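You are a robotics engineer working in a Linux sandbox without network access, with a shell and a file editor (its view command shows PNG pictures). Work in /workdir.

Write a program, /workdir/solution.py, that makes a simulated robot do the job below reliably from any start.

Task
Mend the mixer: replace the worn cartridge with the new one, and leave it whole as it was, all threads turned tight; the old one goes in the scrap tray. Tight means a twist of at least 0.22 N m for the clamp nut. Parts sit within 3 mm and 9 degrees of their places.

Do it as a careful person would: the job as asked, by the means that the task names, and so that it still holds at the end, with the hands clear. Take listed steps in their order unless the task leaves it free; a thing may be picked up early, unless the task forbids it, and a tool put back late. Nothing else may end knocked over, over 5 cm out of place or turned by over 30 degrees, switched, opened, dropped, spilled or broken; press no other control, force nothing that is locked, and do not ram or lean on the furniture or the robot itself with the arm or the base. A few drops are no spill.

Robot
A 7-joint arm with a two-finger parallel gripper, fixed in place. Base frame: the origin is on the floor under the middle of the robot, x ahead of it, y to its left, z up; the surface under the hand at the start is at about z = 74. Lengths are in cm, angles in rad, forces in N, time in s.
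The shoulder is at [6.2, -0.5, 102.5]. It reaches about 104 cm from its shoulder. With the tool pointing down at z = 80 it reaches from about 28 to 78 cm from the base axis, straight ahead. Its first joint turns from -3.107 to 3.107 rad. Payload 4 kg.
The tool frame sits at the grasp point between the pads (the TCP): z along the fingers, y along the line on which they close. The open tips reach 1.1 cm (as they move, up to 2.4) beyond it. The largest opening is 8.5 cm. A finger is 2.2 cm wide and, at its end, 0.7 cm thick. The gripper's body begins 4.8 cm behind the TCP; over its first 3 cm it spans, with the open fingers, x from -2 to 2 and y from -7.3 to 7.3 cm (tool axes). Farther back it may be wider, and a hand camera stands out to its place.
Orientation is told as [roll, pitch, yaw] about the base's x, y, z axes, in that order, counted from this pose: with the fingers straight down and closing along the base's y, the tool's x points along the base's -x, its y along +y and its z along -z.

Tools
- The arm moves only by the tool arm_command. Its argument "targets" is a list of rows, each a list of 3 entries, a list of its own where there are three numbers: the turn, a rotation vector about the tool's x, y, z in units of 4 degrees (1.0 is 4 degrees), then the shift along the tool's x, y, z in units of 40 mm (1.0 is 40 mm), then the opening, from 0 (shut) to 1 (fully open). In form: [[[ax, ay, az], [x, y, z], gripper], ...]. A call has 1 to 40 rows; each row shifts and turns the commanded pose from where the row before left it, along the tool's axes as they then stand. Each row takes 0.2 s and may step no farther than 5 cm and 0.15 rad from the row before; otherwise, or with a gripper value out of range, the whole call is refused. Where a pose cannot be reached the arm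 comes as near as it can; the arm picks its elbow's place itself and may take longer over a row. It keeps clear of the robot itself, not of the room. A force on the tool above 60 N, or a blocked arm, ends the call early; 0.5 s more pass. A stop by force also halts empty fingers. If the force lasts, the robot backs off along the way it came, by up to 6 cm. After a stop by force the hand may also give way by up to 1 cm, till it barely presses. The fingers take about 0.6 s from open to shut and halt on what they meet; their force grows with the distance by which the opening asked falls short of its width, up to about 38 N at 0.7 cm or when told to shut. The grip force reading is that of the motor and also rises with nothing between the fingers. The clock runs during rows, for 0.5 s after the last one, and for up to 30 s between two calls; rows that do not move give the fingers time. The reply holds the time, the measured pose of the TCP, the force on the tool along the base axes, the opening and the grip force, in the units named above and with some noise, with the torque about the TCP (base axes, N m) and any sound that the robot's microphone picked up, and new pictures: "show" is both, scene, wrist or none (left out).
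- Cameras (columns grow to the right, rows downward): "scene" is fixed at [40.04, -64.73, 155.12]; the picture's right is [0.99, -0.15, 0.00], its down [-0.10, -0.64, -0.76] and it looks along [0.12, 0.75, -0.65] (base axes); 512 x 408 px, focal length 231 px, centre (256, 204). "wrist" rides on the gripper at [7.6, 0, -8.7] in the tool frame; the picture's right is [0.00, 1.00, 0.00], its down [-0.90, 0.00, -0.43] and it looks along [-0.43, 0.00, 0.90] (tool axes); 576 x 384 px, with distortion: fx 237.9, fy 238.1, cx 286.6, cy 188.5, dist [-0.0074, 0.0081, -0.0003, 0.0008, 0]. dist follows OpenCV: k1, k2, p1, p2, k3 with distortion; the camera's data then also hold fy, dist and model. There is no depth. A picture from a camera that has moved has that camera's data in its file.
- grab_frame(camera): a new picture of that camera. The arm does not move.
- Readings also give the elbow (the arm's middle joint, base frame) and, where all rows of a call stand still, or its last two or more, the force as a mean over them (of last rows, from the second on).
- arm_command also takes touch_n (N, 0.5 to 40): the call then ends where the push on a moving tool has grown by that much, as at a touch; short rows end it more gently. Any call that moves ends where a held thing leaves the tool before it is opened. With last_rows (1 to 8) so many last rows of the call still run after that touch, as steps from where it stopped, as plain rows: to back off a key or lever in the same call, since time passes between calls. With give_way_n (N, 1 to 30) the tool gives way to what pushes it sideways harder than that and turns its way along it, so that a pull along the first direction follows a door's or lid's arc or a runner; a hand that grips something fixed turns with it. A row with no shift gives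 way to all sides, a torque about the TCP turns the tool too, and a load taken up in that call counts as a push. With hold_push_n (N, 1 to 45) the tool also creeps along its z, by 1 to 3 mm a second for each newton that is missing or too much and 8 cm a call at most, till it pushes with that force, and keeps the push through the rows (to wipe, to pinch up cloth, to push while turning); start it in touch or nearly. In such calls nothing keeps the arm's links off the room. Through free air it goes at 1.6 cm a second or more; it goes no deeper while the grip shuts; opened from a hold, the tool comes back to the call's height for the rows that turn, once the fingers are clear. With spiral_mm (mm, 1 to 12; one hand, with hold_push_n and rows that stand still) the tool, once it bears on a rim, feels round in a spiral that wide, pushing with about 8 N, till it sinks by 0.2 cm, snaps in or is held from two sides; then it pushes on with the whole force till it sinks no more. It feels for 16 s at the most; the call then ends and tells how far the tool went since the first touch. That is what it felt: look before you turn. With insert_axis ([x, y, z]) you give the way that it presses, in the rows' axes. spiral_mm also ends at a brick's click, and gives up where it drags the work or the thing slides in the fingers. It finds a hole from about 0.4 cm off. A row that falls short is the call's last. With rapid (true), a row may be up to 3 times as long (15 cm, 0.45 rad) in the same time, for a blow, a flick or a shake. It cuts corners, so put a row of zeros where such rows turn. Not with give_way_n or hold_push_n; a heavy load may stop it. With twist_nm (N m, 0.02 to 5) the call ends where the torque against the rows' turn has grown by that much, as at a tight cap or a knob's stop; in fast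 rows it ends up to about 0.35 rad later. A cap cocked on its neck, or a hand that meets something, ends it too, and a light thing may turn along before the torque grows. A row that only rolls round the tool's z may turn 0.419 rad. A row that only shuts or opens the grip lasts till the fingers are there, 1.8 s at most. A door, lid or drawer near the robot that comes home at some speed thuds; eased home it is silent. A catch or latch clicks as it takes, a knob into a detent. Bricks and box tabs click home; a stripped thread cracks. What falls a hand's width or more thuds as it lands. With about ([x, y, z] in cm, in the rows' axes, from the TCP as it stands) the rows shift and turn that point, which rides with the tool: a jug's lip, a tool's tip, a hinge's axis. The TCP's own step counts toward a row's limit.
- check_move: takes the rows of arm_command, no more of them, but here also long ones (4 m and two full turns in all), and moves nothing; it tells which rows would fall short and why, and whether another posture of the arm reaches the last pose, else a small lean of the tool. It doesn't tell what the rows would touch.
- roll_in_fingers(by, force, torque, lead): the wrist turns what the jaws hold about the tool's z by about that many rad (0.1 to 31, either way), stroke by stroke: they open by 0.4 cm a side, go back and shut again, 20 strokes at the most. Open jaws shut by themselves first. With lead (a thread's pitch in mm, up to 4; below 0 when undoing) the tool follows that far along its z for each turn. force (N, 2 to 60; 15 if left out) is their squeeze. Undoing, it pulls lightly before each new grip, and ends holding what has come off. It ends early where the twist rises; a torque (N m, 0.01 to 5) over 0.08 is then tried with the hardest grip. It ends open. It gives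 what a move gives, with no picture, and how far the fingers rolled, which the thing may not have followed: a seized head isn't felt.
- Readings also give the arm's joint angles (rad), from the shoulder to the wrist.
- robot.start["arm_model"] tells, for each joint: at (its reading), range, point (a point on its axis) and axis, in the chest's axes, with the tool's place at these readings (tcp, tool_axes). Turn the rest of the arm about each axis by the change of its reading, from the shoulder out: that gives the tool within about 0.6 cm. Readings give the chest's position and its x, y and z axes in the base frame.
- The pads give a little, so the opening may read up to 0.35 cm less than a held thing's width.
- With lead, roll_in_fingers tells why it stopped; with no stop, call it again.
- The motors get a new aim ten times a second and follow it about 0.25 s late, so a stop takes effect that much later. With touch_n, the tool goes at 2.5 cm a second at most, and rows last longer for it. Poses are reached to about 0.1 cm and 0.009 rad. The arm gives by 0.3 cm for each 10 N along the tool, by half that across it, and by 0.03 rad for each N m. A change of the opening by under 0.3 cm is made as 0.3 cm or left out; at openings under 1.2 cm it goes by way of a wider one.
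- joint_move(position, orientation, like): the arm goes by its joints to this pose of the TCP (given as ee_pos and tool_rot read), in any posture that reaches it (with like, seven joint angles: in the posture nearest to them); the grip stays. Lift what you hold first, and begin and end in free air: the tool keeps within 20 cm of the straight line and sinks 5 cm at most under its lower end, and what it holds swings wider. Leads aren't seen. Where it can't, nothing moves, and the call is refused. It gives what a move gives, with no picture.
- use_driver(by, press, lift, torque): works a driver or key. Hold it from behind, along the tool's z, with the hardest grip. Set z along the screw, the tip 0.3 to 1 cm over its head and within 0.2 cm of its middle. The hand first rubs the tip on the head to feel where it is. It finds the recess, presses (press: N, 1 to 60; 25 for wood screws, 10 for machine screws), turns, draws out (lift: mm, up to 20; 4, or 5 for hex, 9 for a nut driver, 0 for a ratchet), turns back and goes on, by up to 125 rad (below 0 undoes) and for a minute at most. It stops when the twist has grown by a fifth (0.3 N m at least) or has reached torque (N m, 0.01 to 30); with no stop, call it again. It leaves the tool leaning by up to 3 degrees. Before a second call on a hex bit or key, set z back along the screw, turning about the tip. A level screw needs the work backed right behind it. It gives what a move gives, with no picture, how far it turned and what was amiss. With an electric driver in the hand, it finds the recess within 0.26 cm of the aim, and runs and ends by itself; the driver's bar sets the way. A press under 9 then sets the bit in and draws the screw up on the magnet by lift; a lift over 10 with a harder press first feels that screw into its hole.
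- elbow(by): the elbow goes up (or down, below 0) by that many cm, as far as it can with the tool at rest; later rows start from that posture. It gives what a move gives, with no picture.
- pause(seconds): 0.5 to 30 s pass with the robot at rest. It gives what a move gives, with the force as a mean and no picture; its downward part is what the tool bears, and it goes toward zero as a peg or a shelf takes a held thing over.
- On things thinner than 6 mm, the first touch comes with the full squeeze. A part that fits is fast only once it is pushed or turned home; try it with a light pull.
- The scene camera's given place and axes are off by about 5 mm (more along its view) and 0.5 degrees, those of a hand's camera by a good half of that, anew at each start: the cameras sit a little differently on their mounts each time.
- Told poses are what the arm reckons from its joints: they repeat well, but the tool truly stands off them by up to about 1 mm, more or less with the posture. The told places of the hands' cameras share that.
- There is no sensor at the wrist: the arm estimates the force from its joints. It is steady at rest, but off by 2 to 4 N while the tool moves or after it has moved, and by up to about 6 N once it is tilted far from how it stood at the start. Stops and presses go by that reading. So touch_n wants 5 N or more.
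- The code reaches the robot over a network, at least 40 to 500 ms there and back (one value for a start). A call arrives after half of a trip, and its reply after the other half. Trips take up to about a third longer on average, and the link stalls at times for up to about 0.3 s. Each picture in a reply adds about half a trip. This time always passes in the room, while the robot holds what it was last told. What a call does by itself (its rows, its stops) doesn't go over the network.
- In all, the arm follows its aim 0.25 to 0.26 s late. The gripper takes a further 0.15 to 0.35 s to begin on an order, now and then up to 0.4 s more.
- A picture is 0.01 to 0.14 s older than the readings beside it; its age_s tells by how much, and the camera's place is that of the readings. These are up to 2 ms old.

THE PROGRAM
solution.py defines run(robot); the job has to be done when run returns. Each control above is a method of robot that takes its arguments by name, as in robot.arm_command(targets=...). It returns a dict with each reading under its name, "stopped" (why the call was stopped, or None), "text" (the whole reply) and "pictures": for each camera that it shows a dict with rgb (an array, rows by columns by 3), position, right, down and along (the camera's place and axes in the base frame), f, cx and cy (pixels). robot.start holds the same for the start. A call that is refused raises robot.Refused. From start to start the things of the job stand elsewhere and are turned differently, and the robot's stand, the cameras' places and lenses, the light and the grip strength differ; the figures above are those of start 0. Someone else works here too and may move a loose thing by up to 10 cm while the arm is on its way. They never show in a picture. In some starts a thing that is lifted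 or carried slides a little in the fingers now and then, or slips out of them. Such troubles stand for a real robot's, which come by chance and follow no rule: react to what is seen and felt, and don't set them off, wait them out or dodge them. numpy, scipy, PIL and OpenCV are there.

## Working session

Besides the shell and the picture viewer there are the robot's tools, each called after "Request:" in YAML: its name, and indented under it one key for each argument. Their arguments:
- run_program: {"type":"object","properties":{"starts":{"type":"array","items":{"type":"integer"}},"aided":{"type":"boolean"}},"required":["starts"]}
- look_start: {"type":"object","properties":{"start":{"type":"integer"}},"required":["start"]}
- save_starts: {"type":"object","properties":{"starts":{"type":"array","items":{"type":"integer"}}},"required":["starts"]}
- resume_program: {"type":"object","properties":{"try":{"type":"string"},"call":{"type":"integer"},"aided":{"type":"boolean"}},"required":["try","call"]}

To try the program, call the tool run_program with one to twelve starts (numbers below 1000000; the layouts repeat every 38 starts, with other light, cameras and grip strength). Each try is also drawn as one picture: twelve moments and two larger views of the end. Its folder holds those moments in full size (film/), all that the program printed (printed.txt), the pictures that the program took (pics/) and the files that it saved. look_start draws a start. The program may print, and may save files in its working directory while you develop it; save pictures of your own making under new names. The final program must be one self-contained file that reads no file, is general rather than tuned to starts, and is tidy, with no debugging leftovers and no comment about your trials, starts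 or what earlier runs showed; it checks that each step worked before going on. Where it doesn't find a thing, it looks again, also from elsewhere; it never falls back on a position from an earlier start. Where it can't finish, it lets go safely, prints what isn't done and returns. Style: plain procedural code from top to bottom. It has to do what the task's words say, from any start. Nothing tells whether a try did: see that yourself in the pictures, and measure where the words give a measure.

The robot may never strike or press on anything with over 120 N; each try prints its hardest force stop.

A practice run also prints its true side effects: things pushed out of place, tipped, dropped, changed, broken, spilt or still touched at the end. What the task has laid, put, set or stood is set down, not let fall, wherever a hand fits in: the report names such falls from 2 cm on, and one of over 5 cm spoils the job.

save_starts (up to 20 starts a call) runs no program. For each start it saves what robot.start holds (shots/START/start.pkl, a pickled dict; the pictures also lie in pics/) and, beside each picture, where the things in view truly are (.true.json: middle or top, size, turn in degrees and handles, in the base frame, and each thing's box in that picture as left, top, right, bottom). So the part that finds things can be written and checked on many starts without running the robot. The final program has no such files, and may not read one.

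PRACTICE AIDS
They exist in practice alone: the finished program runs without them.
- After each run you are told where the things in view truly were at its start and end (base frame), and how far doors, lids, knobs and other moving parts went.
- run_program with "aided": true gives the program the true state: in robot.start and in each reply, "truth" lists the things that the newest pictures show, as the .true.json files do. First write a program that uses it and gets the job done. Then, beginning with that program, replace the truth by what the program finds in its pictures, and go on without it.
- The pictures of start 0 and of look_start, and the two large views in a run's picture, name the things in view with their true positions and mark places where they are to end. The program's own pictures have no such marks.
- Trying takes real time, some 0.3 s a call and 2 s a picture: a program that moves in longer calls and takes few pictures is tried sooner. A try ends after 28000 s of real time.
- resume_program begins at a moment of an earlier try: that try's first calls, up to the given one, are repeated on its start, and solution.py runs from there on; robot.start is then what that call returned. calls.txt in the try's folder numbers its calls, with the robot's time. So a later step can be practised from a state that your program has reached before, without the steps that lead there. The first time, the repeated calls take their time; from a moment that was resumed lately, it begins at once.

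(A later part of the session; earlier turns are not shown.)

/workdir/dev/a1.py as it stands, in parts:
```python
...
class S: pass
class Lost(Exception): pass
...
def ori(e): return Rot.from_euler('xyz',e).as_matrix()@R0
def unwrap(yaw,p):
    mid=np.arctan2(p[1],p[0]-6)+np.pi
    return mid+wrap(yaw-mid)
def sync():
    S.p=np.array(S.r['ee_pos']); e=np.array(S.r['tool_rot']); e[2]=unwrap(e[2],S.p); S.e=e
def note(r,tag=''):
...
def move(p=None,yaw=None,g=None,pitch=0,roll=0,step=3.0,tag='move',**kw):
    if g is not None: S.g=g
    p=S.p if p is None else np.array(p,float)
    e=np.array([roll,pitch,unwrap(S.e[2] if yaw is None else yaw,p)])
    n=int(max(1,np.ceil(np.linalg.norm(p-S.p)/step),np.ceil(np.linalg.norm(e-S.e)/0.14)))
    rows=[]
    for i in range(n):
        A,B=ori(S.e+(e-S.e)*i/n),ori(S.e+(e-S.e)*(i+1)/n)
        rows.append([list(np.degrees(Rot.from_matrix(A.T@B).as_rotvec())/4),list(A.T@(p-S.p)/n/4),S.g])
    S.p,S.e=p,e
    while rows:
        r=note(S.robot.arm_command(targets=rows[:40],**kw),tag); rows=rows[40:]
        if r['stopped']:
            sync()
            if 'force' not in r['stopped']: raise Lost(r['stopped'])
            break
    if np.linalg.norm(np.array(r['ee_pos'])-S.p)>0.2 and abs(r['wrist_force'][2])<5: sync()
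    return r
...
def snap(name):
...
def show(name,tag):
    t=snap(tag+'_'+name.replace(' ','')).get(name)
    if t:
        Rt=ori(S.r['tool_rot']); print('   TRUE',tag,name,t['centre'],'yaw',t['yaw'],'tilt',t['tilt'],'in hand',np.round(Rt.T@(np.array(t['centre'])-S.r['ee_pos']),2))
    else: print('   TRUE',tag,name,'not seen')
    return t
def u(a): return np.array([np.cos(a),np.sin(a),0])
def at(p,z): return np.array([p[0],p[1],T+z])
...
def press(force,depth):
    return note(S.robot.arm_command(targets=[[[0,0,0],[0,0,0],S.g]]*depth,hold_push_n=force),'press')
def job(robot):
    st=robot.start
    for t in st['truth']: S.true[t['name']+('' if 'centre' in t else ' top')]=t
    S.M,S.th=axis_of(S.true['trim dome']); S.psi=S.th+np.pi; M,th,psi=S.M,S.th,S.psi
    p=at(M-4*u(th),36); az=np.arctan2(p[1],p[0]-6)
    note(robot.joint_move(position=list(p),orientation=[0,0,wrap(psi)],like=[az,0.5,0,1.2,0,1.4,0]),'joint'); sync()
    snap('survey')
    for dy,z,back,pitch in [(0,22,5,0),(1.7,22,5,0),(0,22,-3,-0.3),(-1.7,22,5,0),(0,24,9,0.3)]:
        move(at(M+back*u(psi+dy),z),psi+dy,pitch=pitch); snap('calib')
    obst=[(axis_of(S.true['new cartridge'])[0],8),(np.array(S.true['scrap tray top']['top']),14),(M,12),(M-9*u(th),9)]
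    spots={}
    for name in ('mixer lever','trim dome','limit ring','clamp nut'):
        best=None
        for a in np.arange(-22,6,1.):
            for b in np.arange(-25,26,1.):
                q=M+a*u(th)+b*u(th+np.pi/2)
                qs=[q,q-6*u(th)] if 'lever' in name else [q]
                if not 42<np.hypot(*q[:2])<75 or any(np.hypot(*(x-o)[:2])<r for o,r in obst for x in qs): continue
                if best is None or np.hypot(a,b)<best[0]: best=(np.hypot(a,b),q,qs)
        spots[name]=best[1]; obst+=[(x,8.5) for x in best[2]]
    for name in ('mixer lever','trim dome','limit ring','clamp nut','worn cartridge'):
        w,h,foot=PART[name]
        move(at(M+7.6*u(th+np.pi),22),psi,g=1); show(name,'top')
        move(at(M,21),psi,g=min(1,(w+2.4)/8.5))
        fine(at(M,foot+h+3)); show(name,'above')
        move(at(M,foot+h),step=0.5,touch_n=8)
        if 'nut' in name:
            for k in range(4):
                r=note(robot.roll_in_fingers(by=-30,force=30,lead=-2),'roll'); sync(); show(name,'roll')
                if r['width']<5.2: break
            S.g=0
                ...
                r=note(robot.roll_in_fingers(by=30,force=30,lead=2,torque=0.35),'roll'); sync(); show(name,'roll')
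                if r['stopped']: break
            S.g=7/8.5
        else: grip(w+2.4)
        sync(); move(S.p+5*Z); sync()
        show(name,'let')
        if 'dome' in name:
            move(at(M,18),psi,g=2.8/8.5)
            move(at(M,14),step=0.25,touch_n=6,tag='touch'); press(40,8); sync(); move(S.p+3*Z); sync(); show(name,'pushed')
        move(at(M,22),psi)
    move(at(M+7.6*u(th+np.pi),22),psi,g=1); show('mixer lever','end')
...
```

View /workdir/runs/013_start20/film.png

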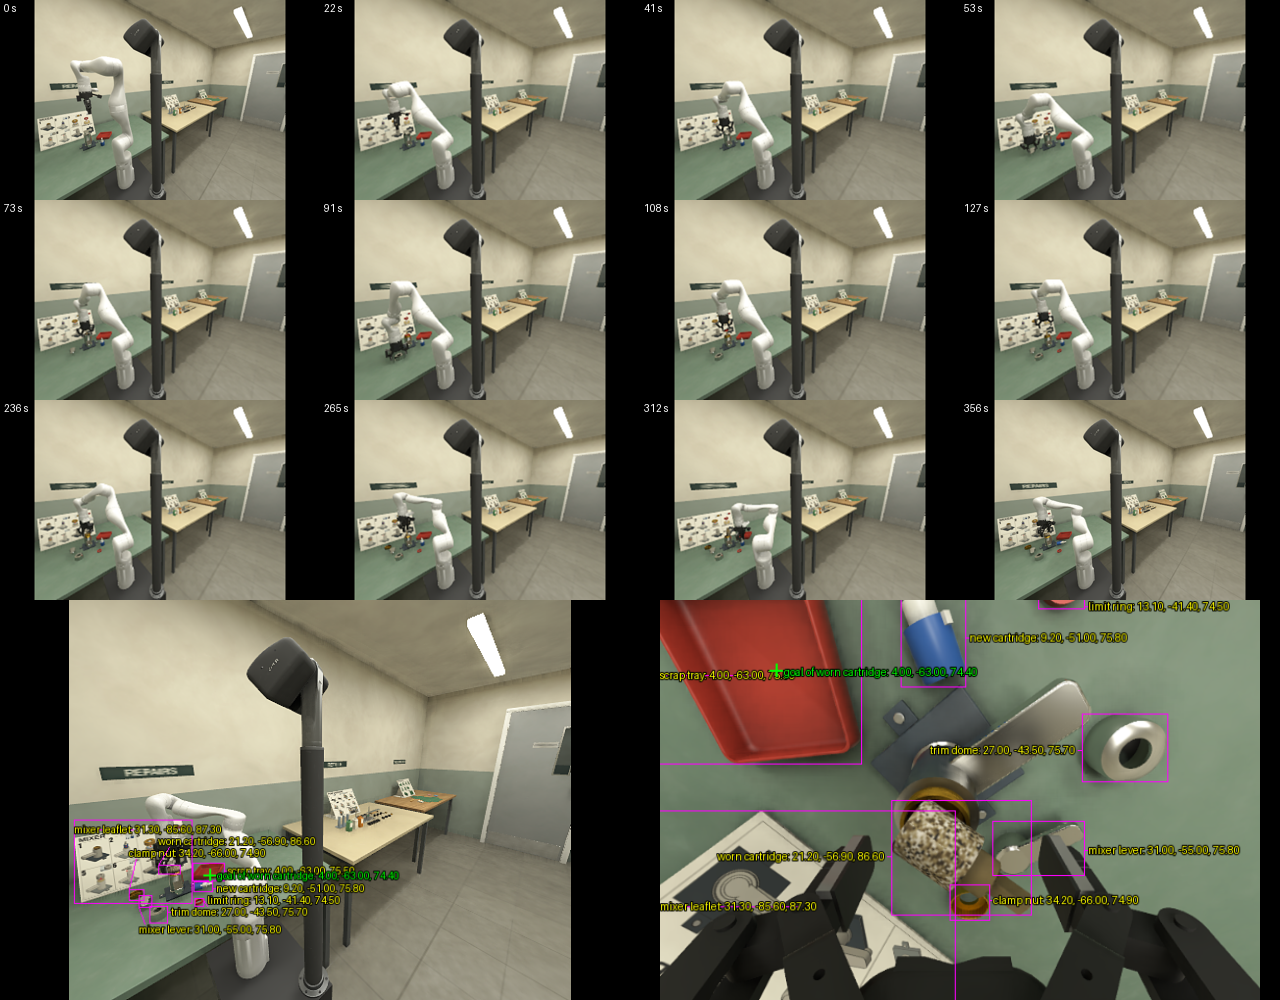

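```bash
cd /workdir; grep -n -E "TRUE (touch|pressed|let|roll|over|pushed|gripped)|heard|reach|LOST|MOVED|^roll|^pull|^press|^touch" runs/013_start0/printed.txt | sed -E 's/stopped in row [0-9]+: the force.*po /TOUCH/; s/ T \[[^]]*\]//' | cut -c1-190
```

```text
4:move t 17.1 p [69.38, 12.14, 95.99] [0.003, -0.18, -2.489] F [2.3, 0.6, 1.6] w 8.5 0.0 j [0.2 0.1 0.5]  ['out of reach, approached as far as the arm can: row 9 (row 9: joint 4, 6 at its en
17:   TRUE gripped mixer lever [64.7, 14.0, 88.6] yaw -90.0 tilt 3 in hand [-2.76  0.04  1.06]
24:touch t 44.6 p [67.57, 26.01, 76.75] [-0.002, -0.002, 3.141] F [-0.9, 2.1, 3.0] w 4.02 37.7 j [ 0.4  0.  -0.4] stopped in row 9: the force on the tool changed by as much as was asked; the
36:pull t 58.6 p [67.48, 14.0, 86.06] [0.002, 0.002, -3.142] F [1.4, 2.6, -0.1] w 5.5 38.1 j [ 0.2  0.  -0.2]  
37:pull t 59.5 p [67.48, 14.0, 86.07] [0.002, 0.001, 3.142] F [1.9, 2.6, -5.2] w 5.5 36.6 j [ 0.2  0.  -0.2]  
38:pull t 60.3 p [67.48, 14.0, 86.07] [0.002, 0.002, -3.142] F [2.0, 2.6, -9.6] w 5.5 37.4 j [ 0.2  0.  -0.2]  
39:pull t 62.0 p [67.39, 14.03, 86.72] [0.002, 0.004, -3.142] F [2.0, 2.7, 2.2] w 5.5 37.4 j [ 0.2  0.  -0.2]  ['heard: pop']
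40:   TRUE gripped trim dome [67.4, 14.0, 85.9] yaw -90.0 tilt 0 in hand [0.01 0.03 0.82]
47:touch t 72.5 p [53.48, 6.04, 76.56] [-0.002, -0.002, -3.141] F [1.0, 2.9, 2.3] w 5.5 38.2 j [ 0.1  0.  -0.1] stopped in row 9: the force on the tool changed by as much as was asked; the c
61:   TRUE gripped limit ring [67.5, 14.0, 85.8] yaw -90.0 tilt 0 in hand [0.01 0.   2.15]
68:touch t 97.5 p [53.57, 22.06, 76.63] [0.002, -0.001, -3.142] F [1.6, 4.1, 1.9] w 3.39 38.0 j [ 0.4  0.  -0.4] stopped in row 9: the force on the tool changed by as much as was asked; the 
78:roll t 173.1 p [67.49, 14.03, 86.58] [-0.005, 0.003, 0.176] F [0.9, 1.3, 3.7] w 7.14 0.1 j [-0.  -0.7  2.8]  ['fingers rolled: -12.741', 'strokes: 5']
79:   TRUE roll clamp nut [67.5, 14.0, 84.8] yaw -80.0 tilt 0 in hand [-0.01 -0.02  1.78]
80:roll t 209.9 p [67.5, 14.02, 87.24] [0.002, 0.002, 0.174] F [-0.7, 2.6, 1.8] w 4.8 37.4 j [-0.  -0.7  2.8] it has come off its thread and is still held ['fingers rolled: -6.283', 'strokes
81:   TRUE roll clamp nut [67.5, 14.0, 85.5] yaw -81.0 tilt 0 in hand [-0.   -0.02  1.74]
83:   TRUE gripped clamp nut [67.5, 14.0, 89.6] yaw -81.0 tilt 0 in hand [ 0.   -0.04  1.73]
90:touch t 225.1 p [49.59, 13.94, 76.57] [0.005, 0.002, -3.138] F [1.2, 3.4, 3.0] w 4.8 38.3 j [ 0.3  0.  -0.3] stopped in row 9: the force on the tool changed by as much as was asked; the c
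102:pull t 241.0 p [67.52, 13.95, 88.91] [0.002, 0.002, 3.138] F [1.9, 4.3, 1.4] w 1.01 38.1 j [ 0.2  0.1 -0.2]  
103:pull t 241.9 p [67.52, 13.95, 88.91] [0.002, 0.002, 3.138] F [2.7, 4.6, -1.4] w 1.01 37.2 j [ 0.2  0.1 -0.2]  
104:pull t 242.7 p [67.52, 13.94, 88.91] [0.002, 0.004, 3.138] F [3.5, 4.7, -4.0] w 1.01 37.3 j [ 0.2  0.1 -0.2]  
105:pull t 243.6 p [67.5, 13.88, 89.02] [-0.003, -0.005, 3.138] F [3.3, 3.8, -6.7] w 1.01 37.6 j [ 0.2  0.1 -0.2]  
106:pull t 244.5 p [67.5, 13.88, 89.04] [-0.003, -0.005, 3.138] F [3.4, 3.2, -8.6] w 1.01 37.8 j [ 0.2  0.1 -0.2]  
107:pull t 245.4 p [67.52, 13.91, 89.25] [-0.001, -0.005, 3.138] F [3.5, 5.1, -10.6] w 1.01 38.2 j [ 0.2  0.1 -0.2]  
108:pull t 246.3 p [67.48, 13.89, 89.49] [-0.001, -0.005, 3.138] F [2.9, 3.8, -9.0] w 1.01 37.9 j [ 0.2  0.1 -0.2]  
109:pull t 247.1 p [67.49, 13.92, 89.59] [-0.001, -0.005, 3.138] F [2.9, 4.2, -9.2] w 1.01 37.8 j [ 0.2  0.1 -0.2]  
110:pull t 248.0 p [67.51, 13.89, 89.8] [-0.003, -0.005, 3.138] F [3.0, 4.8, -9.4] w 1.01 37.4 j [ 0.2  0.1 -0.2]  
111:pull t 248.9 p [67.51, 13.87, 90.02] [-0.003, -0.005, 3.138] F [3.3, 4.9, -8.2] w 1.01 37.8 j [ 0.2  0.1 -0.2]  
112:pull t 249.8 p [67.5, 13.91, 90.18] [-0.003, -0.005, 3.138] F [2.7, 4.8, -9.7] w 1.01 38.0 j [ 0.2  0.1 -0.2]  
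113:pull t 250.7 p [67.5, 13.88, 90.7] [-0.002, -0.007, 3.138] F [0.7, 2.2, -9.4] w 1.01 38.0 j [ 0.2  0.1 -0.2]  
114:   TRUE gripped worn cartridge [67.6, 13.9, 86.8] yaw -90.0 tilt 1 in hand [ 0.13 -0.01  3.9 ]
121:touch t 260.2 p [58.07, -7.46, 82.33] [-0.002, 0.003, 3.14] F [2.4, 4.1, 2.8] w 1.01 37.9 j [-0.1  0.1  0.2] stopped in row 9: the force on the tool changed by as much as was asked; the 
141:   TRUE over new cartridge [67.6, 14.0, 90.4] yaw -90.0 tilt 0 in hand [ 0.04 -0.01  3.87]
143:touch t 287.8 p [67.6, 13.96, 91.39] [-0.003, 0.002, 3.14] F [-0.6, 1.1, 2.6] w 1.01 38.1 j [ 0.2  0.1 -0.2] TOUCH
144:   TRUE touch new cartridge [67.7, 14.0, 87.5] yaw -90.0 tilt 0 in hand [ 0.09 -0.03  3.89]
145:press t 291.7 p [67.57, 14.0, 88.75] [-0.004, 0.005, 3.139] F [-9.5, -0.4, 34.5] w 1.01 37.8 j [ 0.2  0.1 -0.2]  
146:   TRUE pressed new cartridge [67.7, 14.0, 84.9] yaw -90.0 tilt 0 in hand [0.11 0.02 3.85]
149:   TRUE let new cartridge [67.7, 14.0, 84.9] yaw -90.0 tilt 0 in hand [ 0.16 -0.1   6.66]
163:   TRUE over clamp nut [67.5, 14.0, 90.8] yaw 90.0 tilt 0 in hand [-0.02 -0.02  1.68]
165:touch t 320.5 p [67.48, 14.0, 86.71] [-0.003, 0.002, -3.141] F [-0.6, 1.4, 2.2] w 4.8 37.2 j [ 0.2  0.  -0.2] TOUCH
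166:   TRUE touch clamp nut [67.5, 14.0, 85.0] yaw 90.0 tilt 0 in hand [0.02 0.01 1.71]
167:   TRUE pressed clamp nut [67.5, 14.0, 85.0] yaw 90.0 tilt 0 in hand [0.02 0.01 1.71]
168:roll t 386.3 p [67.52, 14.0, 86.27] [0.0, 0.007, 0.342] F [0.6, 3.3, -0.4] w 7.14 0.0 j [ 0.5  0.6 -2.7]  ['fingers rolled: 15.359', 'strokes: 6']
169:   TRUE roll clamp nut [67.5, 14.0, 84.6] yaw -71.0 tilt 0 in hand [0.01 0.01 1.67]
170:roll t 426.6 p [67.54, 14.0, 86.13] [-0.002, -0.008, 2.967] F [0.6, 1.4, 1.3] w 7.14 0.0 j [ 0.2  0.  -0.4] the twist at the wrist rose to the torque asked for ['fingers rolled: 3.491', 
171:   TRUE roll clamp nut [67.5, 14.0, 84.4] yaw 90.0 tilt 0 in hand [-0.03  0.01  1.73]
173:   TRUE let clamp nut [67.5, 14.0, 84.4] yaw 90.0 tilt 0 in hand [-0.06  0.02  6.71]
187:   TRUE over limit ring [67.5, 14.0, 90.6] yaw -90.0 tilt 0 in hand [0.04 0.02 2.06]
189:touch t 453.7 p [67.54, 14.03, 87.83] [0.0, 0.0, 3.14] F [1.6, 1.5, 4.9] w 3.39 37.5 j [ 0.2  0.  -0.2] TOUCH
190:   TRUE touch limit ring [67.5, 14.0, 85.8] yaw -90.0 tilt 0 in hand [-0.04  0.03  2.03]
191:   TRUE pressed limit ring [67.5, 14.0, 85.8] yaw -90.0 tilt 0 in hand [-0.04  0.03  2.03]
194:   TRUE let limit ring [67.5, 14.0, 85.8] yaw -90.0 tilt 0 in hand [0.06 0.03 7.09]
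207:   TRUE over trim dome [67.6, 14.0, 91.5] yaw -90.0 tilt 0 in hand [0.01 0.02 0.94]
210:touch t 482.1 p [67.49, 14.04, 86.21] [0.002, -0.004, 3.14] F [1.4, 0.4, 4.0] w 5.5 37.7 j [ 0.2  0.  -0.2] TOUCH
211:   TRUE touch trim dome [67.5, 14.0, 85.3] yaw -90.0 tilt 0 in hand [0.01 0.04 0.91]
212:press t 484.6 p [67.54, 14.01, 86.18] [0.0, 0.004, 3.14] F [-2.7, -1.2, 19.5] w 5.5 38.5 j [ 0.2  0.  -0.2]  
213:   TRUE pressed trim dome [67.6, 14.0, 85.3] yaw -90.0 tilt 0 in hand [0.06 0.01 0.88]
216:   TRUE let trim dome [67.5, 14.0, 85.3] yaw -90.0 tilt 0 in hand [0.06 0.04 4.63]
218:touch t 492.8 p [67.53, 14.01, 89.29] [0.005, -0.002, 3.14] F [-0.5, 2.6, 2.8] w 2.77 0.1 j [ 0.2  0.  -0.2] TOUCH
219:press t 495.6 p [67.47, 13.99, 89.19] [0.0, 0.01, -3.142] F [-11.2, -1.6, 39.4] w 2.69 10.6 j [ 0.2  0.  -0.2]  ['heard: snap']
221:LOST stopped in row 1: the held thing left the tool; the commanded pose is now the measured one
```

```bash
cd /workdir; python3 - <<'EOF'
s=open('dev/a1.py').read()
s=s.replace("""def unwrap(yaw,p):
    mid=np.arctan2(p[1],p[0]-6)+np.pi
""","""def unwrap(yaw,p,j7=0):
    mid=np.arctan2(p[1],p[0]-6)+np.pi+j7
""")
s=s.replace("e[2]=unwrap(e[2],S.p); S.e=e","e[2]=unwrap(e[2],S.p,S.r['joint angles'][6]); S.e=e")
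s=s.replace("e=np.array([roll,pitch,unwrap(S.e[2] if yaw is None else yaw,p)])","e=np.array([roll,pitch,S.e[2] if yaw is None else unwrap(yaw,p)])")
s=s.replace("if 'force' not in r['stopped']: raise Lost(r['stopped'])","if 'force' not in r['stopped'] and tag!='off': raise Lost(r['stopped'])")
s=s.replace("        if r['stopped']:\n            sync()","        if 'out of reach' in r['text'] and tag!='calib': sync(); raise Lost('reach')\n        if r['stopped']:\n            sync()")
s=s.replace("""    for dy,z,back,pitch in [(0,22,5,0),(1.7,22,5,0),(0,22,-3,-0.3),(-1.7,22,5,0),(0,24,9,0.3)]:
        move(at(M+back*u(psi+dy),z),psi+dy,pitch=pitch); snap('calib')
""","""    for dy,z,back,pitch,roll in [(0,22,3,0,0),(1.7,22,3,0,0),(0,22,6,0.35,0),(-1.7,22,3,0,0),(0,23,3,0,0.35),(0,23,3,0,-0.35)]:
        move(at(M+back*u(psi+dy),z),psi+dy,pitch=pitch,roll=roll,tag='calib'); sync(); snap('calib')
""")
s=s.replace("np.arange(-22,6,1.)","np.arange(-22,0,1.)")
s=s.replace("press(40,8); sync(); move(S.p+3*Z); sync()","press(40,8); sync(); move(S.p+3*Z,tag='off'); move(S.p+3*Z,tag='off'); sync()")
s=s.replace("move(at(M+7.6*u(th+np.pi),22),psi,g=1); show(name,'top')","move(at(M+7.6*u(th+np.pi),22),psi,g=1); show(name,'top')")
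open('dev/a1.py','w').write(s)
EOF
cp dev/a1.py solution.py
```

```text
(no output)
```

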